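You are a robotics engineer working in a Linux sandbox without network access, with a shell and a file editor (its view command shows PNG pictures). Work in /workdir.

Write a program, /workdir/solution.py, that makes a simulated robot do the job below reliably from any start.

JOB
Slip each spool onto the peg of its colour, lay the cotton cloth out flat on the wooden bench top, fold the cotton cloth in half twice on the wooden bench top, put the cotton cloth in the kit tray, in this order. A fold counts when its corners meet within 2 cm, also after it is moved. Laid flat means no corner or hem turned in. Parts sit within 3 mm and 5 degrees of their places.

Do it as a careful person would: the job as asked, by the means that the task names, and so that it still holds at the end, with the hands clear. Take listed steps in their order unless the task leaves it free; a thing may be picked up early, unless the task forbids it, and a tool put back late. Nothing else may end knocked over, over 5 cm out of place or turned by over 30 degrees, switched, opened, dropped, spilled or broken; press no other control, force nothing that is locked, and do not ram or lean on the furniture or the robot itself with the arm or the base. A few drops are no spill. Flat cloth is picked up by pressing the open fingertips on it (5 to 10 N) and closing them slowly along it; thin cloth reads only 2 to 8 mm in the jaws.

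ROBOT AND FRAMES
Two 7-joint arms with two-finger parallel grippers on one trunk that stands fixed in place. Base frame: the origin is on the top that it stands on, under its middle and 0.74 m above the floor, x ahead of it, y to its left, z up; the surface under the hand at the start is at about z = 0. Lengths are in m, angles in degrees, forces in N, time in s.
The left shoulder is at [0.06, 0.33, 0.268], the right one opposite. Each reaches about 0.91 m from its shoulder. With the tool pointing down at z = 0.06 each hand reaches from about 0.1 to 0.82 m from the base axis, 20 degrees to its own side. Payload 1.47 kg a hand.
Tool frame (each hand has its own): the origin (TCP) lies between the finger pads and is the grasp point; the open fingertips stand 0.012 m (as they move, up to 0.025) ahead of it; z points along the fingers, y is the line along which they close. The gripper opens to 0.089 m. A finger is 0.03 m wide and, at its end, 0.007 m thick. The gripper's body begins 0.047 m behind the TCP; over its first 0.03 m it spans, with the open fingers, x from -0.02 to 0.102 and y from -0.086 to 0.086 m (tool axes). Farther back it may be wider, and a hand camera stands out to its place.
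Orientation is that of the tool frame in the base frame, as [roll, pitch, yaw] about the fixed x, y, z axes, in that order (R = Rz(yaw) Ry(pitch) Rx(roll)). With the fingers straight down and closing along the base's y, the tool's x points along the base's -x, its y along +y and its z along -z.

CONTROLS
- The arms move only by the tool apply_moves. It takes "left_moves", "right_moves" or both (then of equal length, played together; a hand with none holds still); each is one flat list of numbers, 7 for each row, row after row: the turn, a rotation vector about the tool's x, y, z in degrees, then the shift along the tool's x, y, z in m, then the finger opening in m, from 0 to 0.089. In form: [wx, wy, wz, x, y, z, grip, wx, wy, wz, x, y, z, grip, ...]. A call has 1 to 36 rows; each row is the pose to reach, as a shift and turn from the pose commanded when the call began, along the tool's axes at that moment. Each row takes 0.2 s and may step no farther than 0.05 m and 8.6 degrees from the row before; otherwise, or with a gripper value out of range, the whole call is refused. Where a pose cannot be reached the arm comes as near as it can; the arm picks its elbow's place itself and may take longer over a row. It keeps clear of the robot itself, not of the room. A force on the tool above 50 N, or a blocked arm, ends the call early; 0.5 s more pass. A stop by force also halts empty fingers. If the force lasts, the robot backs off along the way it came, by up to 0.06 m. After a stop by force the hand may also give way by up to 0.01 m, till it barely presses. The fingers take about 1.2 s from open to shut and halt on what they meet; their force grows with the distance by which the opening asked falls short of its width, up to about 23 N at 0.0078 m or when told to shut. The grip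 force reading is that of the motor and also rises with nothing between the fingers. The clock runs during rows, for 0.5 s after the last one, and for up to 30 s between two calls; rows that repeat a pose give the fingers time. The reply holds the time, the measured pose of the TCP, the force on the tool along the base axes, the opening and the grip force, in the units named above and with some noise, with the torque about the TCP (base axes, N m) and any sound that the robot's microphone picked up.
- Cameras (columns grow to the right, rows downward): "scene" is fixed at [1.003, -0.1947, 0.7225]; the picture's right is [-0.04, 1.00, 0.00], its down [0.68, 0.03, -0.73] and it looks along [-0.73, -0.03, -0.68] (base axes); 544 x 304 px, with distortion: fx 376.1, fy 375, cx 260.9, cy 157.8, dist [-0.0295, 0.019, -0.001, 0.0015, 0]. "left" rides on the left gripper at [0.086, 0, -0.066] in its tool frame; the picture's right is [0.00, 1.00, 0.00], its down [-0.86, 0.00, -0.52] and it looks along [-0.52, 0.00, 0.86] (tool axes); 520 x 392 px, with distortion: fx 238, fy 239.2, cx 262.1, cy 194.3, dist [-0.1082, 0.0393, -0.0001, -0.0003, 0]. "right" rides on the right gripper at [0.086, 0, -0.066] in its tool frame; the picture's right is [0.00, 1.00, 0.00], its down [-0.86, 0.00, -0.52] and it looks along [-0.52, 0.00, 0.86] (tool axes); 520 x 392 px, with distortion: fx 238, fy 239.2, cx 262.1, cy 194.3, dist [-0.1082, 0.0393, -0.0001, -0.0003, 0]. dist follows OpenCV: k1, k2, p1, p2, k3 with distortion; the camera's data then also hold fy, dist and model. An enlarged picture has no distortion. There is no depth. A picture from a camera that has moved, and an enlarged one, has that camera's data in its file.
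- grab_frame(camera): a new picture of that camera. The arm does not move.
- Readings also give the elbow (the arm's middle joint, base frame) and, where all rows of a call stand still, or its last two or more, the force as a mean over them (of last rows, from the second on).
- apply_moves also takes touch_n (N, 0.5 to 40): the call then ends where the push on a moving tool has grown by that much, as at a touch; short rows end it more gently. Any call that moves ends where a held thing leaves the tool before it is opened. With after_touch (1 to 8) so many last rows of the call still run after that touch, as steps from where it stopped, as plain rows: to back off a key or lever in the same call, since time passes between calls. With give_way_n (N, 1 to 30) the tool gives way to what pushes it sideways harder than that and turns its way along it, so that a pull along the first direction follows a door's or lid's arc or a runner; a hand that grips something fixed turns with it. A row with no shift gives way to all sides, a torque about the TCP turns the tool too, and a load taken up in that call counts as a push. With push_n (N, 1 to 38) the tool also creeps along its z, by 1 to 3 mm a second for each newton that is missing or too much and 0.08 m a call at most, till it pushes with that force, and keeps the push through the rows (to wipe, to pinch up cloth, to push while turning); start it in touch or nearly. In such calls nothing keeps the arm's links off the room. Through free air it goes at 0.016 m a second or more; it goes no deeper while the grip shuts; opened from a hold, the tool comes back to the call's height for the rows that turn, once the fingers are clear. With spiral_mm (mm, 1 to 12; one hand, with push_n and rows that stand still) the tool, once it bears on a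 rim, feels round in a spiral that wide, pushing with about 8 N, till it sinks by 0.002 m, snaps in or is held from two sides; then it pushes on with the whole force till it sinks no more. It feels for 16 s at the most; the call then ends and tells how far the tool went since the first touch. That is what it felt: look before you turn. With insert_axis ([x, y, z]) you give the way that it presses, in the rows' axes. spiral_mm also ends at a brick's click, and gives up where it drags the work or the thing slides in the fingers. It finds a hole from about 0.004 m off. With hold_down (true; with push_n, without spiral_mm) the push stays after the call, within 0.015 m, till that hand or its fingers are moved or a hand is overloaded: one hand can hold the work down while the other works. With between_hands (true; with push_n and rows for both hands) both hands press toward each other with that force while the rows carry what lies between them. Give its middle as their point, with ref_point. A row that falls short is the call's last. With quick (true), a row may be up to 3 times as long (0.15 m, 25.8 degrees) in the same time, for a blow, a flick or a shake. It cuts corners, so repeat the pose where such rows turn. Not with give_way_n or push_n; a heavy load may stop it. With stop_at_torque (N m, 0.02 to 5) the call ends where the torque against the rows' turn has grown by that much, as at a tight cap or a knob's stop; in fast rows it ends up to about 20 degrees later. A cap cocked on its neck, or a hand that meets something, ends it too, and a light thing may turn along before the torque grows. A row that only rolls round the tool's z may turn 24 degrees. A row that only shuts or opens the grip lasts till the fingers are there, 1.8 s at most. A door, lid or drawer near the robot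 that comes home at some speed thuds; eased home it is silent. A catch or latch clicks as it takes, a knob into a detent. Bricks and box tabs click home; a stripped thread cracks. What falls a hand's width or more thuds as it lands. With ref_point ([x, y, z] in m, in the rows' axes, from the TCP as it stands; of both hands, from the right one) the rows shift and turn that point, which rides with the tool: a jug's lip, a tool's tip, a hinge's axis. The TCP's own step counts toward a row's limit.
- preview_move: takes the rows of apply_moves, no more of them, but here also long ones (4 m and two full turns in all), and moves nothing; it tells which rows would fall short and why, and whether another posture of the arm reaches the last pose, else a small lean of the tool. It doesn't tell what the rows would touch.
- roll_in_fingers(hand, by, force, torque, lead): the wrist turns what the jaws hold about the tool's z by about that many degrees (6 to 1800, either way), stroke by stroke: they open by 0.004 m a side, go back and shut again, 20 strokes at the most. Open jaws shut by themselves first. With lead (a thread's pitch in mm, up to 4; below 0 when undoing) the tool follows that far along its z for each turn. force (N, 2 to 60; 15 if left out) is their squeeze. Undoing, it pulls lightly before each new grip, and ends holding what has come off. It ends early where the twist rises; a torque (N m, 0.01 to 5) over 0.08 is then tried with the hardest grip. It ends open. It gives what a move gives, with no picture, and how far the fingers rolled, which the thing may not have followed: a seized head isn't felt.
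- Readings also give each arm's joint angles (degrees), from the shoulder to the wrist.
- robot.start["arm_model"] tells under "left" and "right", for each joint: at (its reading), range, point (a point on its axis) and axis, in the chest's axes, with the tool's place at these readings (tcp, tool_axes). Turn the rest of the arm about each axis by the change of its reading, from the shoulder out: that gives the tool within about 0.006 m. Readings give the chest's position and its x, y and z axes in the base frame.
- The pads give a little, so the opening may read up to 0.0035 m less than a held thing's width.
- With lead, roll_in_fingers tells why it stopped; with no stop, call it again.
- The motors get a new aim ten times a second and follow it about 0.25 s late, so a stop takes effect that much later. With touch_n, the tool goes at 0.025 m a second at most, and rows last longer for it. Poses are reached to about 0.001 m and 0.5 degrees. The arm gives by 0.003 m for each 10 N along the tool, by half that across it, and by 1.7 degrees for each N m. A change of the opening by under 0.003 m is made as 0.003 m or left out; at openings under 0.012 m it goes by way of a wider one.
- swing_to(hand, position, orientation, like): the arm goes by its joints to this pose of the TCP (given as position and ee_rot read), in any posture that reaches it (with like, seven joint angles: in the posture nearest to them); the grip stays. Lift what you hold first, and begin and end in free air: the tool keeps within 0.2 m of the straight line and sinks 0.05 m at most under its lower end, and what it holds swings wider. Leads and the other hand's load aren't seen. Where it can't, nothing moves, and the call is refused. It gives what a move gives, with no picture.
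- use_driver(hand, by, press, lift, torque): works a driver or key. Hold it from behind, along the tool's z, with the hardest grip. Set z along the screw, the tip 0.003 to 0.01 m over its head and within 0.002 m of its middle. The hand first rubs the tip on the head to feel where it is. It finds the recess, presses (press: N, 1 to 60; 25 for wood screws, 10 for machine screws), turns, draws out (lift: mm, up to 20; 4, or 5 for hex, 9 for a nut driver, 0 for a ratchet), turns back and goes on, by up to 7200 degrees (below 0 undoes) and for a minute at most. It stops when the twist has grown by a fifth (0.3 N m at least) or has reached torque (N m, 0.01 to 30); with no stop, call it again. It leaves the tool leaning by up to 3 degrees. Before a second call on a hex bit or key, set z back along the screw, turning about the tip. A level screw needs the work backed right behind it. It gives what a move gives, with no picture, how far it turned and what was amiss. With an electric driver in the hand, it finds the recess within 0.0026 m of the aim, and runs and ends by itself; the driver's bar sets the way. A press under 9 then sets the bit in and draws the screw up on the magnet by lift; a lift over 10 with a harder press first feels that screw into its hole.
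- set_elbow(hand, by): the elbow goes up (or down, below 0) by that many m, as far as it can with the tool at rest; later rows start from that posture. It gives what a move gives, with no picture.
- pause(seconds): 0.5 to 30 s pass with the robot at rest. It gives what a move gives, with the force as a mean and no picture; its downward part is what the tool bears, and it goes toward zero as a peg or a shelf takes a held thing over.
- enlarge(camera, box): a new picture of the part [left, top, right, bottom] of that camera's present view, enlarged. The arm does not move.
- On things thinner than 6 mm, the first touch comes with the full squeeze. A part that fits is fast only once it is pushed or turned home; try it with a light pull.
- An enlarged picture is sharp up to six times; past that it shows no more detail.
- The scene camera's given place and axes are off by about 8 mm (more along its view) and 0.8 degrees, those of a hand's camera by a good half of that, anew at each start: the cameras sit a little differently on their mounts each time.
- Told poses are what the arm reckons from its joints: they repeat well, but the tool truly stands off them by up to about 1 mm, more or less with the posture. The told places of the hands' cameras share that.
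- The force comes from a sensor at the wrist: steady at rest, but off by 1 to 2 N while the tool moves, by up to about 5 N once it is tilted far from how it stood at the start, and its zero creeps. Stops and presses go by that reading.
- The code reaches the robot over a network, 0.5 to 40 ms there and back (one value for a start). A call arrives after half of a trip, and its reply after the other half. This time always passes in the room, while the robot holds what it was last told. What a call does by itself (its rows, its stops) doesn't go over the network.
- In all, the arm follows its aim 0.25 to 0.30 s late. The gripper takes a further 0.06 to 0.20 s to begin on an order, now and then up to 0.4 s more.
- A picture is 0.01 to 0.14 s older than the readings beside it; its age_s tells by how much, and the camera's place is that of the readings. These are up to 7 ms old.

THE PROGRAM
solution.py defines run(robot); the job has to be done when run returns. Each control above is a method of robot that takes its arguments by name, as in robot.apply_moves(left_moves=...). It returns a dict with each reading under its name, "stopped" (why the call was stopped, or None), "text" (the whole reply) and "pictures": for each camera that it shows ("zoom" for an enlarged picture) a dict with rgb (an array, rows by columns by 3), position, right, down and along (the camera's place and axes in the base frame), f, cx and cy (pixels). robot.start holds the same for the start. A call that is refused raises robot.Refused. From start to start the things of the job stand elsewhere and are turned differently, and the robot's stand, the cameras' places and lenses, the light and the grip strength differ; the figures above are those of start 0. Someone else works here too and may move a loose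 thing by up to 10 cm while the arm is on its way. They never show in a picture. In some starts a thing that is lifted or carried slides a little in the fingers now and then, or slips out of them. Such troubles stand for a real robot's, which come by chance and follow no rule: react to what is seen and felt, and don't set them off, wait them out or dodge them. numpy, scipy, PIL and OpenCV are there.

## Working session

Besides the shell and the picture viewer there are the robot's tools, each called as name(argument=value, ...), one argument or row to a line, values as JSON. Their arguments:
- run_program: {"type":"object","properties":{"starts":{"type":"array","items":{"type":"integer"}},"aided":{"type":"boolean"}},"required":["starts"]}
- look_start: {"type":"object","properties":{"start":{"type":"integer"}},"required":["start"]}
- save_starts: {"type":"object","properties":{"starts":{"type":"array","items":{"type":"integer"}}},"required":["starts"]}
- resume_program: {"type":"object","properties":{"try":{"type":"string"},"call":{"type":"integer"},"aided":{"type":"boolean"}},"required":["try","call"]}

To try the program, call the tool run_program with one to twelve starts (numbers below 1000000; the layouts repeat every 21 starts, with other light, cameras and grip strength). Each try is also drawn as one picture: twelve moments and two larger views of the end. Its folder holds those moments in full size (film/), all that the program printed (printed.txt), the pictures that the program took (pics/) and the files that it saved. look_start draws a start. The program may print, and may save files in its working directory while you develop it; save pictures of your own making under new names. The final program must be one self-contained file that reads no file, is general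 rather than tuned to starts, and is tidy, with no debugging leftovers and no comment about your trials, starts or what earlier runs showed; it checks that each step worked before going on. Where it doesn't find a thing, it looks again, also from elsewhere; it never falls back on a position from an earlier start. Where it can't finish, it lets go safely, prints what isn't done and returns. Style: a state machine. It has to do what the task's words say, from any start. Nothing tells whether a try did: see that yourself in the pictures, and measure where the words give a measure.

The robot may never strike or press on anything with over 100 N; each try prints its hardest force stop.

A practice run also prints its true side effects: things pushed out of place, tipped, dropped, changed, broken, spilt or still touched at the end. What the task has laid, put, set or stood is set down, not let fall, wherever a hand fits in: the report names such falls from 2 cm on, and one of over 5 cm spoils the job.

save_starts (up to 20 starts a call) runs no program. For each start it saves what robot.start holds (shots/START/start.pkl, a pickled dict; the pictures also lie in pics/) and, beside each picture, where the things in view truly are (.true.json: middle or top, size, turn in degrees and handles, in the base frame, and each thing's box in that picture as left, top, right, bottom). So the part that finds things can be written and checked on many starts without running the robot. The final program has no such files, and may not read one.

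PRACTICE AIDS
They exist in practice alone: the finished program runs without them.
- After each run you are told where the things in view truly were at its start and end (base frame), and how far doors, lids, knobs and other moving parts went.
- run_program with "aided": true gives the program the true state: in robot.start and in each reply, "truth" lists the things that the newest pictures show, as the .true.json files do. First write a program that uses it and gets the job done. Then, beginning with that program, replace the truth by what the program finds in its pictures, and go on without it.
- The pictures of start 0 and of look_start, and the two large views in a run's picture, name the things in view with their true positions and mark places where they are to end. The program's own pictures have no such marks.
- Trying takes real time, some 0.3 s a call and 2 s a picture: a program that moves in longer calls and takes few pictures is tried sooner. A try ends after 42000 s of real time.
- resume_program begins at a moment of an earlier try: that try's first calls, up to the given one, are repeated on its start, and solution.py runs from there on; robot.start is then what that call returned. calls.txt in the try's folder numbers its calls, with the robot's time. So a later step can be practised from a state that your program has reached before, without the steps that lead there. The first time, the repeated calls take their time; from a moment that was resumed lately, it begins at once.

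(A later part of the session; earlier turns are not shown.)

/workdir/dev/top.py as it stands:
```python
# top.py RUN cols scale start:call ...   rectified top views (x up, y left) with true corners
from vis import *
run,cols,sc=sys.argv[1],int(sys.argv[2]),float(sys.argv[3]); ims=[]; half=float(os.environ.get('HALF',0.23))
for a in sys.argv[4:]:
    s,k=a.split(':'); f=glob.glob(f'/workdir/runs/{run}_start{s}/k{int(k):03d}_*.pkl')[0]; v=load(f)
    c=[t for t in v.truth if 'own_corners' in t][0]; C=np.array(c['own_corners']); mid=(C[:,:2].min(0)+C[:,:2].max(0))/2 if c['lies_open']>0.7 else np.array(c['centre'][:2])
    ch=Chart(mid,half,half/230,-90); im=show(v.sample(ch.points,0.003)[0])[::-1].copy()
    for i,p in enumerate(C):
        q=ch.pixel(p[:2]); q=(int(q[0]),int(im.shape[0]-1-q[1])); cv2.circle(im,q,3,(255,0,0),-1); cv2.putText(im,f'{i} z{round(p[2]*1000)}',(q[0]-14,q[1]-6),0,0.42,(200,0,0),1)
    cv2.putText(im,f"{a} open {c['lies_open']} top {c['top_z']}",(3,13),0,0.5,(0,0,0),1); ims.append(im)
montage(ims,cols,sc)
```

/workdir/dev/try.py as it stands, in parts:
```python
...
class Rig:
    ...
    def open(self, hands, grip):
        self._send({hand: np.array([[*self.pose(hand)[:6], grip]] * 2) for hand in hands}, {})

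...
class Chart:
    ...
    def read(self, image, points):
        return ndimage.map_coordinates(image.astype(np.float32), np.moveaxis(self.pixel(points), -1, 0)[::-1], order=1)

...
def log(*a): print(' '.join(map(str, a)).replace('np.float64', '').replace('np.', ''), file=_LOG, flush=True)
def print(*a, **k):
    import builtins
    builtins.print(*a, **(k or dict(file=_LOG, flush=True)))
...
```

```bash
cd /workdir; python3 dev/seq.py 035 31 34 35 39 40 62 2>&1 | cut -c1-400; python3 dev/seq.py 034 | cut -c1-400;  python3 dev/seq.py 027 | cut -c1-400
```

```text
31 M M [74:0.24] L0(0.54,0.72 H0.29,324) [93:0.77] h [106:0.98] F1 [122:0.51/8] b [129:0.5/14] F2 [143:0.27/8] R [152:0.26/7] b [159:0.24/14] STOW [173:0.26/20] FIN t 344.5 real 2419 

34 M M [75:0.25] L0(0.02,0.1 H0.13,296) [95:0.44] h [105:0.61] L180(0.93,0.46 H0.30,312) [123:0.69] h [136:1.0] F1 [152:0.51/13] b [159:0.52/28] F2 [173:0.26/14] R [182:0.26/12] b [189:0.24/18] STOW [199:0.27/8] FIN t 406.5 real 3094 

35 M M [73:0.28] L0(0.22,0.45 H0.28,314) [91:0.75] h [104:1.0] F1 [120:0.52/5] b [127:0.53/9] F2 [141:0.26/8] R [150:0.26/4] b [157:0.26/4] STOW [171:0.26/7] FIN t 342.7 real 2396 

39 M !<stopped in row 6 (left hand): the held thing > M M [88:0.3] L0(0.35,0.43 H0.23,305) [107:0.56] h [120:0.78] L0(0.92,0.91 H0.29,330) [138:0.81] h [151:1.0] F1 [163:0.51/5] b [170:0.52/5] F2 [184:0.26/11] R [193:0.26/14] b [200:0.26/19] STOW [214:0.26/12] FIN t 423.6 real 3102 

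40 M M [73:0.29] L0(0.55,0.47 H0.27,322) [91:0.76] h [104:0.99] F1 [116:0.5/11] b [123:0.51/16] F2 [137:0.25/10] R [146:0.26/9] b [153:0.26/10] STOW [167:0.26/10] FIN t 323.2 real 2224 

62 M !<stopped in row 6 (left hand): the held thing > M M [83:0.28] L0(0.76,0.71 H0.31,338) [102:0.8] h [115:1.0] F1 [131:0.52/12] b [138:0.52/20] F2 [152:0.27/23] R [161:0.26/21] b [168:0.25/21] STOW [182:0.26/18] FIN t 336.9 real 2391 

22 [25:0.26] L0(0.15,0.79 H0.85,327) [43:0.78] h [56:0.99] F1 [72:0.51/10] b [79:0.53/11] b [86:0.52/10] b [93:0.51/10] h [105:0.5] h [117:0.52] d(0.91) [126:0.45] d(0.96) [136:0.41] d(0.72) [146:0.37] d(0.0) [157:0.32] !<no safe path> [180:0.26] d(0.73) [194:0.24] d(0.58) [208:0.23] d(0.0) [222:0.28] d(0.8) [233:0.25] L0(0.0,0.44 H0.24,194) [252:0.41] h [264:0.46] h [276:0.48] h [288:0.49] h [300

23 [26:0.25] L0(0.01,0.14 H0.43,263) [45:0.6] h [58:0.64] L180(0.0,0.9 H0.59,307) [77:0.63] h [90:0.65] L180(0.05,0.94 H0.54,266) [109:0.7] h [122:0.71] L180(0.0,0.92 H0.57,280) [141:0.61] h [154:0.61] L180(0.0,0.95 H0.65,323) [173:0.65] h [186:0.67] L180(0.08,0.84 H0.68,318) [200:0.76] h [213:0.79] L180(0.85,0.9 H0.76,327) [227:0.77] h [238:0.98] h [251:1.0] F1 [267:0.49/4] b [274:0.51/4] F2 [288

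24 [23:0.21] d(0.02) [37:0.31] d(0.0) [51:0.21] d(0.0) [60:0.21] d(0.32) [72:0.25] L0(0.0,0.84 H0.50,244) [91:0.51] h [104:0.6] h [117:0.59] L0(0.02,0.72 H0.59,252) [136:0.59] h [149:0.66] L180(0.25,0.22 H0.55,192) [168:0.53] h [181:0.55] L180(0.01,0.9 H0.68,276) [200:0.54] h [213:0.53] L180(0.03,0.91 H0.55,202) [232:0.54] h [245:0.57] L180(0.36,0.94 H0.71,255) [260:0.62] h [273:0.64] L0(0.0,0.76 

25 [26:0.29] L0(0.03,0.81 H0.17,263) [45:0.7] h [58:0.78] h [71:0.82] h [84:0.86] L180(0.88,0.77 H0.30,321) [98:0.85] h [111:0.86] L180(0.71,0.89 H0.30,330) [129:0.84] L180(0.9,0.83 H0.27,333) [147:0.85] L180(0.92,0.93 H0.30,331) [165:0.84] L180(0.91,0.9 H0.28,329) [183:0.85] L180(0.91,0.91 H0.30,330) [201:0.85] L180(0.8,0.91 H0.28,329) [219:0.86] L180(0.93,0.82 H0.29,330) [237:0.84] h [250:0.86] 

26 [28:0.23] d(0.1) [40:0.45] d(0.0) [54:0.51] d(0.75) [68:0.46] d(0.59) [82:0.41] d(0.48) [96:0.41] d(0.06) [110:0.48] L180(0.65,0.42 H0.32,349) [128:0.47] d(0.04) [139:0.47] d(0.07) [150:0.42] !<no safe path> [168:0.24] d(0.0) [178:0.23] L0(0.24,0.01 H0.18,347) [196:0.34] h [203:0.35] L180(0.46,0.14 H0.36,240) [220:0.48] h [232:0.49] !<no safe path> [255:0.27] d(0.01) [264:0.29] !<no safe path> 

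27 [24:0.24] d(0.24) [38:0.38] L0(0.0,0.67 H0.18,273) [57:0.53] h [70:0.63] h [83:0.72] h [96:0.77] h [109:0.84] h [122:0.92] h [135:0.92] d(0.96) [149:0.85] !<no safe path> [180:0.25] h [193:0.31] h !<swing_to was refused: it found no way there; > [197:0.31] h !<swing_to was refused: it found no way there; > [201:0.31] d(0.93) [210:0.5] h [223:0.55] h [236:0.6] h [249:0.66] h [262:0.73] h [275:0.

28 !<the left camera sees too little bare wood> [36:0.29] !<no safe path> [51:0.82] h [64:0.88] h [77:0.93] h [90:0.97] h [103:0.97] h [116:0.97] L0(0.85,0.9 H0.36,329) [130:0.82] h [143:0.89] h [156:0.95] L180(0.85,0.93 H0.39,330) [174:0.85] h [187:0.85] !<no safe path> [200:0.86] h [213:0.89] L180(0.94,0.92 H0.39,329) [231:0.85] h [244:0.88] L180(0.88,0.88 H0.39,329) [258:0.87] h [271:0.87] !<no

30 [24:0.28] d(0.0) [38:0.61] L0(0.05,0.88 H0.56,288) [57:0.65] h [70:0.7] h [83:0.75] L180(0.51,0.95 H0.71,245) [102:0.71] h [115:0.72] L180(0.9,0.95 H0.88,331) [133:0.66] h [146:0.99] h [159:1.0] F1 [175:0.51/11] b [182:0.51/11] F2 [196:0.26/9] R [205:0.26/24] b [212:0.25/20] STOW t 396.5 real 2462 

31 [27:0.24] !<swing_to was refused: it found no way there; > [32:0.24] !<swing_to was refused: it found no way there; > [36:0.24] !<swing_to was refused: it found no way there; > [41:0.24] !<swing_to was refused: it found no way there; > [45:0.24] !<swing_to was refused: it found no way there; > [50:0.24] !<swing_to was refused: it found no way there; > [54:0.24] !<swing_to was refused: it found 

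33 [26:0.24] L0(0.8,0.44 H0.70,340) [44:0.87] h [57:0.96] h [70:0.97] L180(0.95,0.95 H0.78,330) [88:0.8] h [101:1.0] h [114:1.0] F1 [130:0.5/54] b [137:0.5/54] F2 [151:0.27/54] R [160:0.27/52] b [168:0.25/52] STOW t 322.1 real 1996 

36 [27:0.23] L0(0.25,0.0 H0.42,289) [46:0.63] h [59:0.74] h [72:0.81] h [85:0.82] !<no safe path> [107:0.32] d(0.06) [121:0.25] !<no safe path> [143:0.31] d(0.01) [154:0.33] !<no safe path> [180:0.25] d(0.71) [191:0.25] !<no safe path> [214:0.28] d(0.0) [228:0.26] !<no safe path> [250:0.32] d(0.0) [261:0.33] !<no safe path> [283:0.3] d(0.5) [297:0.28] !<no safe path> t 551.6 real 3834 

38 [27:0.23] d(0.1) [41:0.45] L0(0.04,0.75 H0.51,308) [59:0.47] h [72:0.49] L180(0.14,0.95 H0.56,233) [91:0.62] h [104:0.65] L180(0.0,0.94 H0.62,260) [123:0.63] L180(0.0,0.79 H0.57,257) [142:0.65] L180(0.15,0.93 H0.73,296) [157:0.62] h [170:0.83] h [183:0.83] h [196:0.83] L0(0.16,0.93 H0.80,306) [214:0.79] h [227:0.98] L180(0.92,0.87 H0.90,330) [245:0.66] h [258:1.0] h [271:1.0] F1 [287:0.53/3] b 
Traceback (most recent call last):
  File "/workdir/dev/seq.py", line 12, in <module>
    m=eval(l[7:]); out.append(f"L{m[1]}({m[2][0][1]},{m[2][1][1]}{hang})")
                                         ~~~~^^^
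TypeError: 'float' object is not subscriptable
```

```bash
cd /workdir/dev; ls ../runs/035_start26 | grep -E "inspect0_right" | cut -c2-4 | tr '\n' ' '; HALF=0.24 python3 top.py 035 4 0.8 26:74 26:98 26:117 26:130 26:148 26:167 26:180 26:198 26:216 26:235 32:72 24:72
```

```text
096 098 117 130 148 167 180 198 216 235 
```

View /workdir/dev/v.png

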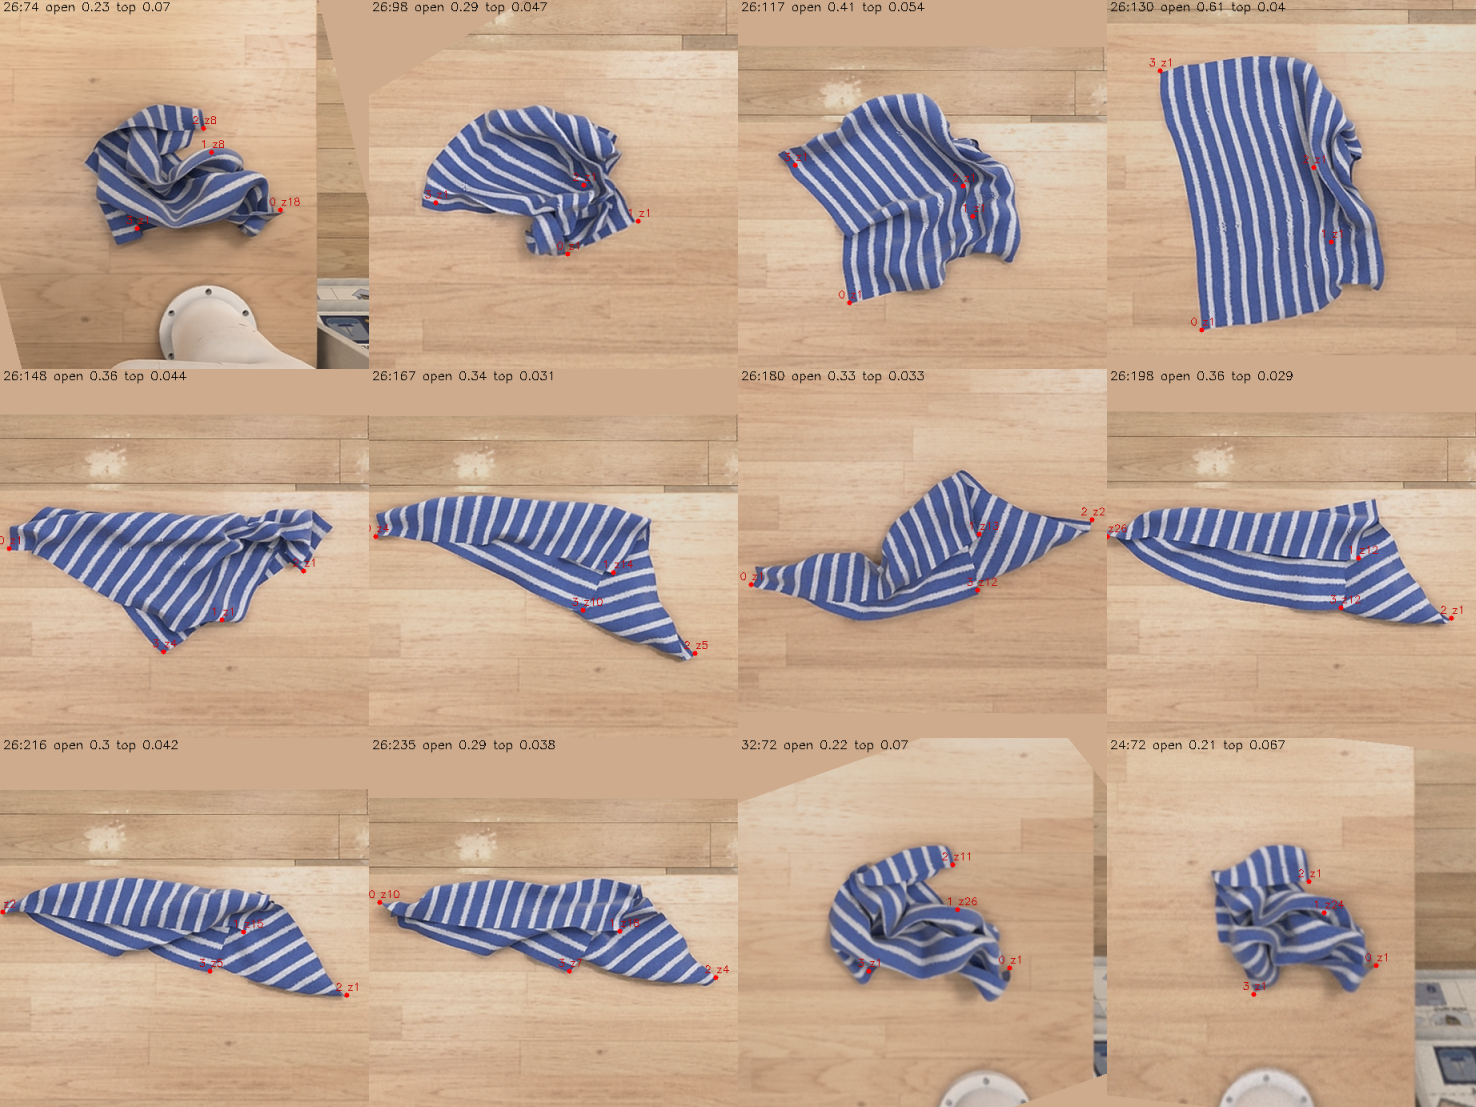

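```bash
cd /workdir; grep -E "LAY_BY|^TRUE insp|DRAW" runs/035_start26/log.txt | cut -c1-200 | head -40; for s in 24 29 34 37 27 39; do echo == $s; grep -E "LAY_BY|DRAW" runs/035_start$s/log.txt | cut -c1-200 | head -20; done
```

```text
TRUE inspect0 call 75 [[219, -426, 18], [294, -336, 8], [326, -326, 8], [195, -239, 1]] open 0.23 top 0.07 spread [118, 189]
LAY_BY failed (None, 180, [([176, -214], 0.15), ([294, -368], 0.0)], 'arms(21, 20)-15')
TRUE inspect0 call 99 [[357, -118, 1], [400, -210, 1], [446, -139, 1], [424, 54, 1]] open 0.29 top 0.047 spread [91, 265]
LAY_BY (True, 0, [([416, 74], 0.45), ([486, -186], 0.0)], [469, -60])
TRUE inspect0 call 118 [[386, -29, 1], [499, -189, 1], [538, -177, 1], [566, 42, 1]] open 0.41 top 0.054 spread [193, 241]
TRUE inspect0 call 131 [[222, -21, 1], [336, -190, 1], [433, -167, 1], [560, 34, 1]] open 0.61 top 0.04 spread [204, 342]
LAY_BY (False, 0, [([223, -21], 0.94), ([558, 34], 0.44)], 'arms(21, 21)-8')
LAY_BY (False, 180, [([558, 34], 0.44), ([223, -21], 0.94)], 'rack-34')
LAY_BY (False, 180, [([223, -21], 0.94), ([278, -257], 0.47)], 'rack-7')
LAY_BY (False, 0, [([558, 34], 0.44), ([453, -228], 0.0)], 'rack-2')
LAY_BY (True, 180, [([223, -21], 0.94), ([453, -228], 0.0)], [469, -60])
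TRUE inspect0 call 149 [[546, 109, 1], [453, -169, 1], [517, -275, 1], [411, -92, 4]] open 0.36 top 0.044 spread [124, 385]
LAY_BY (True, 180, [([545, 107], 0.08), ([452, -193], 0.14)], [469, -60])
TRUE inspect0 call 168 [[563, 111, 4], [516, -199, 14], [411, -305, 5], [467, -159, 10]] open 0.34 top 0.031 spread [149, 443]
TRUE inspect0 call 181 [[334, 115, 1], [400, -183, 13], [418, -330, 2], [327, -181, 12]] open 0.33 top 0.033 spread [149, 453]
LAY_BY (True, 0, [([356, 107], 0.01), ([483, -161], 0.3)], [469, -60])
TRUE inspect0 call 199 [[558, 121, 26], [530, -207, 12], [452, -328, 1], [466, -184, 12]] open 0.36 top 0.029 spread [144, 462]
LAY_BY (True, 0, [([564, 121], 0.02), ([607, -228], 0.04)], [469, -60])
TRUE inspect0 call 217 [[561, 115, 2], [535, -199, 15], [453, -333, 1], [484, -155, 5]] open 0.3 top 0.042 spread [158, 461]
LAY_BY (True, 0, [([566, 113], 0.0), ([587, -221], 0.0)], [469, -60])
TRUE inspect0 call 236 [[585, 108, 10], [547, -205, 18], [487, -330, 4], [495, -139, 7]] open 0.29 top 0.038 spread [139, 449]
LAY_BY (True, 0, [([581, 103], 0.0), ([608, -230], 0.0)], [469, -60])
== 24
LAY_BY (False, 0, [([227, -317], 0.02), ([409, -379], 0.35)], 'arms(11, 2)7')
LAY_BY (False, 180, [([409, -379], 0.35), ([227, -317], 0.02)], 'arms(14, 14)-74')
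LAY_BY (True, 180, [([380, -260], 0.11), ([225, -441], 0.2)], [470, -75])
LAY_BY (True, 180, [([249, 15], 0.96), ([368, -301], 0.72)], [470, -75])
LAY_BY (True, 0, [([252, 100], 0.86), ([602, 65], 0.9)], [470, -75])
LAY_BY (True, 0, [([599, 102], 0.95), ([602, -249], 0.89)], [470, -75])
LAY_BY (True, 0, [([240, 69], 0.09), ([597, 107], 0.93)], [470, -75])
LAY_BY (False, 0, [([584, -239], 0.9), ([230, -209], 0.93)], 'arms(10, 12)2')
LAY_BY (True, 180, [([230, -209], 0.93), ([584, -239], 0.9)], [470, -75])
LAY_BY (True, 0, [([209, 65], 0.96), ([564, 57], 0.95)], [470, -75])
== 29
LAY_BY (False, 0, [([394, -384], 0.36), ([169, -450], 0.29)], 'arms(17, 15)1')
LAY_BY (False, 180, [([169, -450], 0.29), ([394, -384], 0.36)], 'IKl[198,-428,34][87,-15,0,125,0,65,0]')
LAY_BY failed (None, 180, [([171, -270], 0.3), ([287, -428], 0.11)], 'rsway-0')
LAY_BY (True, 180, [([282, -147], 0.65), ([267, -360], 0.32)], [469, -75])
LAY_BY (True, 180, [([560, 44], 0.01), ([614, -139], 0.0)], [469, -75])
LAY_BY (True, 180, [([257, 103], 0.78), ([223, -237], 0.36)], [469, -75])
LAY_BY (True, 0, [([234, 119], 0.89), ([588, 114], 0.91)], [469, -75])
LAY_BY (True, 0, [([242, 97], 0.86), ([591, 96], 0.89)], [469, -75])
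== 34
LAY_BY (True, 0, [([201, -324], 0.02), ([365, -449], 0.1)], [470, -120])
LAY_BY (False, 180, [([432, 112], 0.25), ([173, -123], 0.93)], 'l31rim-1')
LAY_BY (True, 180, [([173, -123], 0.93), ([446, -299], 0.46)], [470, -120])
== 37
LAY_BY (True, 0, [([190, -284], 0.59), ([370, -405], 0.01)], [469, -60])
LAY_BY failed (None, 180, [([388, 451], 0.83), ([462, 215], 0.85)], 'arms(12, 12)11')
LAY_BY (True, 0, [([475, -31], 0.01), ([593, -183], 0.22)], [469, -60])
LAY_BY (True, 180, [([344, 63], 0.59), ([356, -172], 0.0)], [469, -60])
== 27
LAY_BY (True, 0, [([156, -234], 0.21), ([335, -342], 0.89)], [419, -75])
LAY_BY (False, 0, [([446, 385], 0.89), ([228, 285], 0.52)], 'arms(21, 21)-23')
LAY_BY (True, 0, [([446, 385], 0.89), ([367, 212], 0.73)], [419, -75])
LAY_BY (True, 180, [([443, 57], 0.38), ([550, -152], 0.62)], [419, -75])
LAY_BY (True, 180, [([275, 65], 0.68), ([134, -175], 0.58)], [419, -75])
== 39
LAY_BY (True, 0, [([264, -220], 0.35), ([427, -452], 0.43)], [470, -60])
LAY_BY (True, 0, [([601, -161], 0.92), ([249, -148], 0.91)], [470, -60])
```

```bash
cd /workdir; cat > dev/over.py <<'E'
import sys,glob,re,numpy as np
for run in sys.argv[1:]:
  for d in sorted(glob.glob(f'/workdir/runs/{run}_start*')):
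    L=open(d+'/log.txt').read().split('\n'); front=0.62; hang=None; lay=None
    for i,l in enumerate(L):
        if l.startswith('FRONT'): front=float(l.split()[1])
        if l.startswith('HANG'): hang=l.split(); tip=[x for x in L[i:i+6] if ' l p=' in x]; hz=eval(L[i+1].split('call')[1].split(' ',2)[2].split(' open')[0])
        if l.startswith('LAY_BY (True'): lay=eval(l[7:])
        if l.startswith('TRUE inspect0') and lay:
            C=np.array(eval(l.split('call')[1].split(' ',2)[2].split(' open')[0])); x=eval(tip[0].split('p=')[1].split(' o=')[0])[0]
            if x>front-0.01: print(d[-11:],'F',lay[1],'H',hang[1],'span',hang[3],'hangz',sorted(c[2] for c in hz),'tcp',round((x-front)*1000),'x',np.sort(C[:,0]-round(front*1000)).tolist(),'z',np.sort(C[:,2]).tolist(),'open',l.split('open')[1].split()[0])
            lay=None
E
python3 dev/over.py 035
```

```text
035_start24 F 180 H 0.31 span 318 hangz [52, 89, 334, 349] tcp 18 x [-238, -197, 12, 15] z [-105, -102, 1, 9] open 0.68
035_start24 F 0 H 0.309 span 325 hangz [53, 58, 332, 334] tcp 18 x [-270, -253, 11, 13] z [-72, -70, 1, 1] open 0.81
035_start24 F 0 H 0.312 span 333 hangz [52, 59, 332, 332] tcp 19 x [-269, -251, 8, 14] z [-73, -72, 1, 1] open 0.82
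035_start24 F 0 H 0.306 span 314 hangz [48, 70, 331, 336] tcp 17 x [-266, -213, -5, 15] z [-84, -78, 1, 1] open 0.77
035_start24 F 180 H 0.315 span 326 hangz [51, 54, 332, 333] tcp 18 x [-241, -230, 6, 13] z [-107, -105, 10, 21] open 0.72
035_start24 F 0 H 0.308 span 334 hangz [47, 58, 332, 335] tcp 17 x [-271, -264, 18, 20] z [-74, -68, 1, 21] open 0.83
035_start27 F 0 H 0.27 span 315 hangz [43, 94, 301, 365] tcp 17 x [-219, -200, 1, 16] z [-140, -122, 10, 14] open 0.63
035_start27 F 180 H 0.306 span 272 hangz [28, 55, 320, 338] tcp 19 x [-260, -241, 1, 19] z [-98, -80, 1, 5] open 0.74
035_start29 F 180 H 0.255 span 327 hangz [85, 114, 339, 391] tcp 18 x [-229, -199, 13, 16] z [-139, -109, 1, 2] open 0.66
035_start29 F 0 H 0.273 span 330 hangz [50, 54, 326, 333] tcp 19 x [-273, -257, 10, 23] z [-84, -67, 1, 1] open 0.8
035_start29 F 0 H 0.294 span 323 hangz [46, 48, 333, 336] tcp 18 x [-276, -273, 7, 16] z [-71, -68, 1, 1] open 0.82
035_start31 F 0 H 0.291 span 324 hangz [50, 89, 331, 352] tcp 19 x [-270, -233, 11, 12] z [-102, -70, 1, 1] open 0.77
035_start32 F 180 H 0.24 span 177 hangz [104, 157, 318, 349] tcp 20 x [11, 30, 87, 107] z [-736, -728, -724, -722] open 0.33
035_start34 F 180 H 0.3 span 312 hangz [48, 52, 334, 335] tcp 18 x [-239, -230, 18, 26] z [-107, -102, 1, 14] open 0.69
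035_start35 F 0 H 0.276 span 314 hangz [49, 74, 327, 332] tcp 18 x [-263, -236, 2, 11] z [-104, -80, 1, 1] open 0.75
035_start37 F 0 H 0.303 span 301 hangz [33, 78, 339, 340] tcp 18 x [-260, -253, -6, 19] z [-83, -82, 1, 1] open 0.76
035_start39 F 0 H 0.232 span 305 hangz [65, 103, 327, 331] tcp 18 x [-242, -168, -20, 12] z [-96, -92, 2, 19] open 0.56
035_start39 F 0 H 0.29 span 330 hangz [47, 57, 332, 334] tcp 18 x [-273, -259, 8, 18] z [-75, -69, 1, 1] open 0.81
035_start40 F 0 H 0.27 span 322 hangz [52, 85, 332, 363] tcp 19 x [-267, -229, 2, 12] z [-104, -75, 1, 7] open 0.76
035_start62 F 0 H 0.309 span 338 hangz [49, 51, 332, 332] tcp 18 x [-273, -272, 5, 10] z [-70, -70, 1, 11] open 0.8
```

```bash
cd /workdir/dev; grep -E "^SEEN|^TRUE" ../runs/035_start24/log.txt | cut -c1-220 | sed -n 5,40p;  HALF=0.23 python3 top.py 035 4 0.8 24:121 24:134 24:152 24:165 24:183 24:196 24:214 24:227 24:245 24:258 24:276 24:289
```

```text
TRUE inspect0 call 91 [[586, -220, 1], [479, -158, 1], [560, 32, 1], [431, 10, 3]] open 0.33 top 0.046 spread [131, 277]
SEEN inspect0 area 0.44 cut 0 None -> spread
TRUE inspect0 call 104 [[372, -288, 33], [265, -156, 1], [395, 15, 1], [248, 17, 3]] open 0.45 top 0.033 spread [173, 331]
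TRUE hang call 113 [[347, -232, 349], [369, -240, 89], [375, 80, 52], [341, 92, 334]] open 0.1 top 0.367 spread [284, 432]
SEEN inspect0 area 0.652 cut 0 ('corners', [[629, -249], [625, 92], [382, 96], [389, -245]], 'sides', [240, 341, 244, 342], 'gaps', [1, 1, 2, 23]) -> haul
TRUE inspect0 call 122 [[635, -242, -102], [423, -226, 1], [382, 96, 9], [632, 91, -105]] open 0.68 top 0.011 spread [275, 437]
SEEN inspect0 area 0.966 cut 0 ('corners', [[574, -290], [602, 62], [256, 100], [226, -245]], 'sides', [351, 353, 349, 347], 'gaps', [11, 1, 2, 16]) -> spread
TRUE inspect0 call 135 [[567, -283, 1], [255, -232, 1], [252, 100, 3], [602, 64, 1]] open 0.98 top 0.011 spread [332, 496]
TRUE hang call 144 [[338, -253, 53], [350, 66, 58], [350, 98, 332], [354, -252, 334]] open 0.09 top 0.367 spread [281, 449]
SEEN inspect0 area 0.782 cut 0 ('corners', [[627, -253], [629, 99], [346, 94], [346, -257]], 'sides', [280, 352, 283, 351], 'gaps', [2, 1, 20, 9]) -> haul
TRUE inspect0 call 153 [[350, -254, 1], [367, 64, 1], [633, 99, -70], [631, -249, -72]] open 0.81 top 0.011 spread [290, 458]
SEEN inspect0 area 0.985 cut 0 ('corners', [[601, -249], [599, 104], [244, 96], [248, -254]], 'sides', [354, 353, 355, 350], 'gaps', [1, 4, 20, 6]) -> spread
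TRUE inspect0 call 166 [[249, -252, 1], [265, 66, 1], [597, 104, 3], [600, -249, 1]] open 1.0 top 0.01 spread [334, 498]
TRUE hang call 175 [[357, -244, 52], [360, 74, 59], [350, 109, 332], [352, -251, 332]] open 0.06 top 0.367 spread [280, 451]
SEEN inspect0 area 0.784 cut 0 ('corners', [[630, -249], [629, 104], [347, 99], [348, -252]], 'sides', [282, 353, 282, 352], 'gaps', [2, 2, 20, 8]) -> haul
TRUE inspect0 call 184 [[351, -250, 1], [369, 68, 1], [628, 102, -72], [634, -247, -73]] open 0.82 top 0.011 spread [293, 454]
SEEN inspect0 area 0.991 cut 0 ('corners', [[604, -245], [598, 109], [243, 100], [248, -250]], 'sides', [357, 354, 355, 350], 'gaps', [3, 4, 19, 6]) -> spread
TRUE inspect0 call 197 [[249, -250, 1], [266, 69, 1], [597, 108, 2], [601, -245, 1]] open 1.0 top 0.011 spread [333, 499]
TRUE hang call 206 [[363, 118, 70], [354, 64, 336], [353, -256, 331], [353, -227, 48]] open 0.08 top 0.367 spread [284, 456]
SEEN inspect0 area 0.725 cut 0 ('corners', [[629, -234], [629, 117], [384, 143], [355, -210]], 'sides', [275, 352, 246, 354], 'gaps', [3, 1, 18, 3]) -> haul
TRUE inspect0 call 215 [[407, 128, 1], [615, 90, -84], [635, -243, -78], [354, -212, 1]] open 0.77 top 0.018 spread [294, 443]
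SEEN inspect0 area 0.985 cut 0 ('corners', [[585, -241], [604, 113], [259, 141], [229, -210]], 'sides', [358, 355, 346, 352], 'gaps', [4, 6, 10, 2]) -> spread
TRUE inspect0 call 228 [[270, 143, 1], [600, 111, 1], [582, -241, 1], [227, -211, 1]] open 1.0 top 0.015 spread [352, 495]
TRUE hang call 237 [[328, 97, 51], [326, -224, 54], [345, -249, 332], [345, 106, 333]] open 0.07 top 0.367 spread [283, 446]
SEEN inspect0 area 0.692 cut 0 ('corners', [[626, -252], [627, 102], [379, 106], [377, -243]], 'sides', [249, 354, 249, 349], 'gaps', [2, 1, 2, 13]) -> haul
TRUE inspect0 call 246 [[379, 105, 10], [390, -232, 21], [633, -249, -105], [626, 102, -107]] open 0.72 top 0.021 spread [274, 451]
SEEN inspect0 area 0.938 cut 0 ('corners', [[558, -308], [566, 57], [206, 65], [224, -264]], 'sides', [336, 365, 360, 329], 'gaps', [12, 3, 3, 27]) -> spread
TRUE inspect0 call 259 [[208, 65, 7], [224, -223, 21], [553, -298, 1], [563, 57, 1]] open 0.95 top 0.024 spread [338, 501]
TRUE hang call 268 [[356, 107, 335], [330, 94, 58], [338, -247, 47], [354, -252, 332]] open 0.06 top 0.367 spread [285, 457]
SEEN inspect0 area 0.786 cut 0 ('corners', [[631, -247], [628, 105], [347, 98], [348, -254]], 'sides', [283, 352, 281, 352], 'gaps', [2, 1, 8, 6]) -> haul
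TRUE inspect0 call 277 [[640, 100, -68], [356, 91, 21], [349, -254, 1], [638, -243, -74]] open 0.83 top 0.021 spread [299, 463]
SEEN inspect0 area 0.992 cut 0 ('corners', [[605, -244], [598, 109], [246, 101], [250, -253]], 'sides', [355, 354, 353, 354], 'gaps', [1, 4, 6, 3]) -> fold_once
TRUE inspect0 call 290 [[597, 106, 4], [255, 93, 22], [248, -254, 1], [603, -245, 2]] open 1.0 top 0.022 spread [348, 501]
```

View /workdir/dev/v.png

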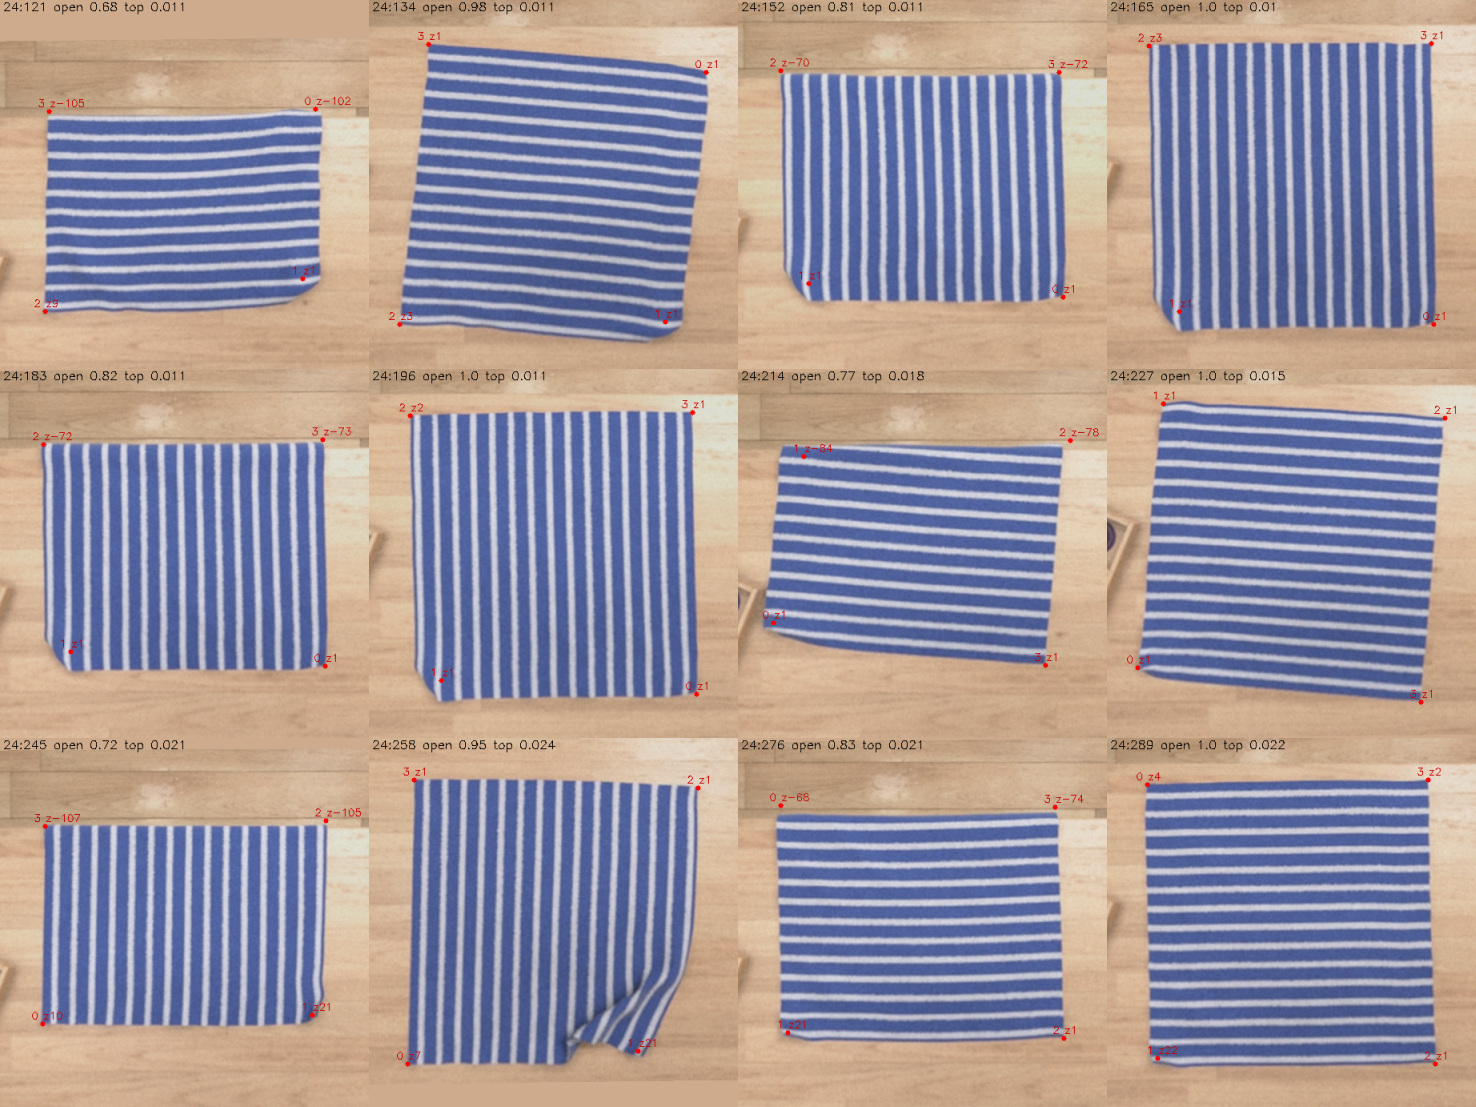

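```bash
cd /workdir; cat > dev/comp.py <<'E'
# comp.py RUN...  true corners after each step from the first fold on, and what the program saw
import sys,glob,re,numpy as np
for run in sys.argv[1].split(','):
  for d in sorted(glob.glob(f'/workdir/runs/{run}_start*')):
    if sys.argv[2:] and d.split('start')[-1] not in sys.argv[2:]: continue
    last=None; seen=''
    for l in open(d+'/log.txt'):
        w=l.split()
        if l.startswith('STATE') and w[1]!='inspect': last=w[1]
        if l.startswith('SEEN'): seen=(l.split("'sides', ")[1].replace(", 'gaps',",'').replace(')','').replace(', ',',').strip() if 'sides' in l else l[14:].strip())
        if l.startswith('TRUE inspect') and (w[1][-1]!='0' or 'fold_once' in seen):
            C=np.array(eval(l.split('call')[1].split(' ',2)[2].split(' open')[0])); n=w[1][-1]
            if n=='0': s='z '+str(C[:,2].tolist())
            elif n=='1':
                o=np.argsort(C[:,0]); s=''
                for p in (o[:2],o[2:]):
                    a,b=C[p[np.argsort(p)]]; s+=f' c{min(p)}-c{max(p)} {(a-b)[:2].tolist()} z{a[2]},{b[2]} |{np.linalg.norm(a-b):.0f}|'
            else: s=str((C-np.r_[C[:,:2].mean(0).round().astype(int),0]).tolist()).replace(', ',',')+' |%s|'%l.split('spread')[1].strip(' []\n').split(', ')[1]
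            print(d[-11:].replace('start',''),w[3],last[:6],s,'  ',seen)
E
python3 dev/comp.py 035
```

```text
035_24 290 haul z [4, 22, 1, 2]    [355,354,353,354] [1,4,6,3] -> fold_once
035_27 105 haul z [1, 14, 4, 1]    [354,355,353,345] [3,3,1,1] -> fold_once
035_27 121 fold_o  c0-c1 [-6, -5] z1,15 |16| c2-c3 [2, -3] z4,1 |5|    [354,178,355,174] [2,1,0,2] -> bring_out
035_27 128 bring_  c0-c1 [-6, -5] z1,15 |16| c2-c3 [3, -3] z0,-6 |7|    [352,177,349,173] [3,1,0,2] -> fold_twice
035_27 142 fold_t [[-5,0,1],[-1,2,2],[2,-2,2],[3,1,7]] |10|    [174,178,176,175] [2,1,1,2] -> turn_round
035_27 152 turn_r [[5,0,1],[1,-2,2],[-2,1,2],[-6,0,6]] |12|    [175,178,177,178] [2,1,3,1] -> bring_out
035_27 159 bring_ [[2,0,-11],[2,-3,1],[-1,1,1],[-4,0,6]] |18|    [174,181,173,177] [3,1,4,1] -> stow
035_27 175 stow [[-6,-1,12],[-1,0,12],[2,0,11],[4,2,11]] |10|    [167,185,153,175] [1,1,0,9] -> spread
035_27 259 haul z [1, 6, 1, 1]    [353,350,351,347] [5,5,1,2] -> fold_once
035_31 106 haul z [1, 1, 1, 10]    [350,353,352,348] [2,6,1,4] -> fold_once
035_31 122 fold_o  c0-c3 [-6, -5] z4,1 |8| c1-c2 [-8, -1] z5,4 |8|    [354,175,352,175] [2,1,1,1] -> bring_out
035_31 129 bring_  c0-c3 [-6, -4] z4,1 |8| c1-c2 [-8, -1] z5,-6 |14|    [351,174,356,174] [1,4,3,0] -> fold_twice
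035_31 143 fold_t [[-3,-2,1],[4,0,3],[-3,1,3],[3,2,1]] |8|    [177,178,175,173] [2,2,1,2] -> turn_round
035_31 152 turn_r [[4,1,1],[-2,-1,3],[0,1,4],[-1,-3,1]] |7|    [173,174,176,178] [1,0,2,1] -> bring_out
035_31 159 bring_ [[4,2,-7],[-1,-1,0],[1,2,0],[-5,-4,-11]] |14|    [173,174,174,178] [1,2,2,1] -> stow
035_31 173 stow [[-5,4,9],[-1,1,8],[-3,2,7],[7,-8,19]] |20|    [177,182,178,175] [2,3,1,2] -> finish
035_34 136 haul z [1, 1, 4, 11]    [354,356,355,347] [8,3,0,1] -> fold_once
035_34 152 fold_o  c0-c1 [-3, -2] z2,1 |4| c2-c3 [5, 3] z1,13 |13|    [356,177,351,176] [7,1,1,1] -> bring_out
035_34 159 bring_  c0-c1 [-3, -1] z2,1 |3| c2-c3 [-7, 4] z-15,12 |28|    [353,177,350,175] [3,5,2,1] -> fold_twice
035_34 173 fold_t [[-2,-5,2],[2,-3,1],[-1,8,6],[-1,0,3]] |14|    [180,180,177,175] [1,2,3,4] -> turn_round
035_34 182 turn_r [[3,4,2],[-1,3,1],[-2,-6,6],[1,0,3]] |12|    [177,174,178,179] [3,1,1,2] -> bring_out
035_34 189 bring_ [[1,5,-9],[-1,3,-9],[1,-6,5],[0,0,-8]] |18|    [174,174,180,180] [4,9,1,2] -> stow
035_34 199 stow [[2,2,9],[4,-1,10],[-2,-1,7],[-3,2,9]] |8|    [178,179,177,178] [1,2,0,1] -> finish
035_35 104 haul z [1, 1, 1, 1]    [351,354,352,349] [1,3,1,2] -> fold_once
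035_35 120 fold_o  c0-c3 [-4, -2] z2,1 |5| c1-c2 [-5, 0] z3,1 |5|    [355,175,351,174] [3,0,2,1] -> bring_out
035_35 127 bring_  c0-c3 [-4, -3] z2,1 |5| c1-c2 [-3, 0] z2,-7 |9|    [352,176,355,174] [2,4,3,1] -> fold_twice
035_35 141 fold_t [[0,-2,2],[1,0,3],[-3,3,3],[4,0,1]] |8|    [174,179,176,172] [2,2,2,1] -> turn_round
035_35 150 turn_r [[1,2,2],[0,-1,3],[-1,0,3],[-2,0,1]] |4|    [175,174,175,178] [2,1,2,2] -> bring_out
035_35 157 bring_ [[2,2,-6],[1,0,-3],[0,0,-3],[-1,0,-5]] |4|    [176,173,172,179] [1,1,2,2] -> stow
035_35 171 stow [[-2,0,8],[-2,-1,7],[0,0,7],[4,1,9]] |7|    [178,184,176,173] [2,3,2,3] -> finish
035_37 102 haul z [1, 1, 1, 1]    [355,350,352,354] [4,6,0,3] -> fold_once
035_37 118 fold_o  c0-c3 [-10, -4] z1,1 |11| c1-c2 [-3, -5] z2,1 |6|    [354,176,354,176] [2,1,2,2] -> bring_out
035_37 125 bring_  c0-c3 [-10, -5] z1,1 |11| c1-c2 [-2, -6] z1,-6 |9|    [355,176,356,175] [1,2,2,2] -> fold_twice
035_37 139 fold_t [[-3,-4,1],[0,-1,2],[-3,4,4],[6,1,1]] |10|    [175,180,176,174] [1,2,2,1] -> turn_round
035_37 148 turn_r [[4,3,1],[0,0,2],[1,-4,3],[-6,-1,1]] |11|    [175,176,177,177] [1,0,0,1] -> bring_out
035_37 155 bring_ [[4,4,0],[1,1,1],[2,-3,2],[-5,-1,0]] |10|    [173,175,177,178] [1,0,1,1] -> stow
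035_37 169 stow [[-3,5,10],[-3,1,9],[5,-4,8],[2,-2,11]] |12|    [164,187,158,176] [4,3,1,6] -> spread
035_39 151 haul z [1, 4, 1, 1]    [354,354,359,353] [1,4,3,3] -> fold_once
035_39 163 fold_o  c2-c3 [-3, 0] z1,2 |3| c0-c1 [5, 1] z2,1 |5|    [360,177,354,178] [4,3,1,6] -> bring_out
035_39 170 bring_  c2-c3 [-3, 1] z1,2 |3| c0-c1 [5, 2] z-1,-1 |5|    [360,177,355,178] [5,3,0,5] -> fold_twice
035_39 184 fold_t [[2,-4,2],[4,-1,6],[-5,2,1],[-2,2,2]] |11|    [178,177,177,180] [1,2,1,7] -> turn_round
035_39 193 turn_r [[-2,3,2],[-6,1,7],[6,-2,1],[3,-2,2]] |14|    [174,181,179,178] [1,7,1,2] -> bring_out
035_39 200 bring_ [[-1,4,1],[-6,2,7],[4,-2,-9],[3,-2,-1]] |19|    [173,182,175,177] [3,5,1,2] -> stow
035_39 214 stow [[2,4,8],[4,3,7],[-2,-7,9],[-5,-1,8]] |12|    [178,183,181,174] [2,3,4,4] -> finish
035_40 104 haul z [1, 4, 1, 1]    [352,354,353,350] [2,6,0,4] -> fold_once
035_40 116 fold_o  c0-c3 [-9, -5] z3,2 |10| c1-c2 [-10, -2] z6,1 |11|    [359,175,348,177] [4,1,1,2] -> bring_out
035_40 123 bring_  c0-c3 [-8, -5] z3,2 |9| c1-c2 [-9, -2] z6,-7 |16|    [352,176,356,174] [2,4,2,1] -> fold_twice
035_40 137 fold_t [[-4,-3,2],[1,0,3],[-4,2,3],[5,2,1]] |10|    [176,179,175,176] [1,2,3,1] -> turn_round
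035_40 146 turn_r [[4,2,2],[-1,0,3],[2,-1,3],[-4,-2,1]] |9|    [174,176,176,179] [2,0,1,1] -> bring_out
035_40 153 bring_ [[5,3,0],[-1,0,2],[2,0,2],[-4,-1,0]] |10|    [173,177,177,179] [2,1,1,1] -> stow
035_40 167 stow [[-2,1,9],[0,0,8],[-3,1,7],[7,0,9]] |10|    [179,182,180,179] [2,2,4,3] -> finish
035_62 115 haul z [1, 10, 1, 1]    [355,354,352,348] [4,4,0,0] -> fold_once
035_62 131 fold_o  c0-c3 [-10, -2] z1,1 |10| c1-c2 [-10, -2] z11,4 |12|    [362,175,350,175] [4,2,1,1] -> bring_out
035_62 138 bring_  c0-c3 [-10, -3] z1,1 |10| c1-c2 [-11, -2] z11,-5 |20|    [352,175,355,174] [1,4,2,0] -> fold_twice
035_62 152 fold_t [[1,-3,1],[-3,0,2],[-11,5,2],[11,0,1]] |23|    [181,181,176,175] [1,2,1,7] -> turn_round
035_62 161 turn_r [[-1,3,1],[2,0,2],[9,-4,2],[-11,1,1]] |21|    [175,175,181,181] [2,6,2,2] -> bring_out
035_62 168 bring_ [[-1,3,1],[2,0,2],[9,-4,2],[-11,1,1]] |21|    [176,175,181,181] [2,5,1,2] -> stow
035_62 182 stow [[4,0,8],[-4,1,8],[-9,-1,7],[9,-1,10]] |18|    [177,183,177,175] [2,1,1,1] -> finish
```

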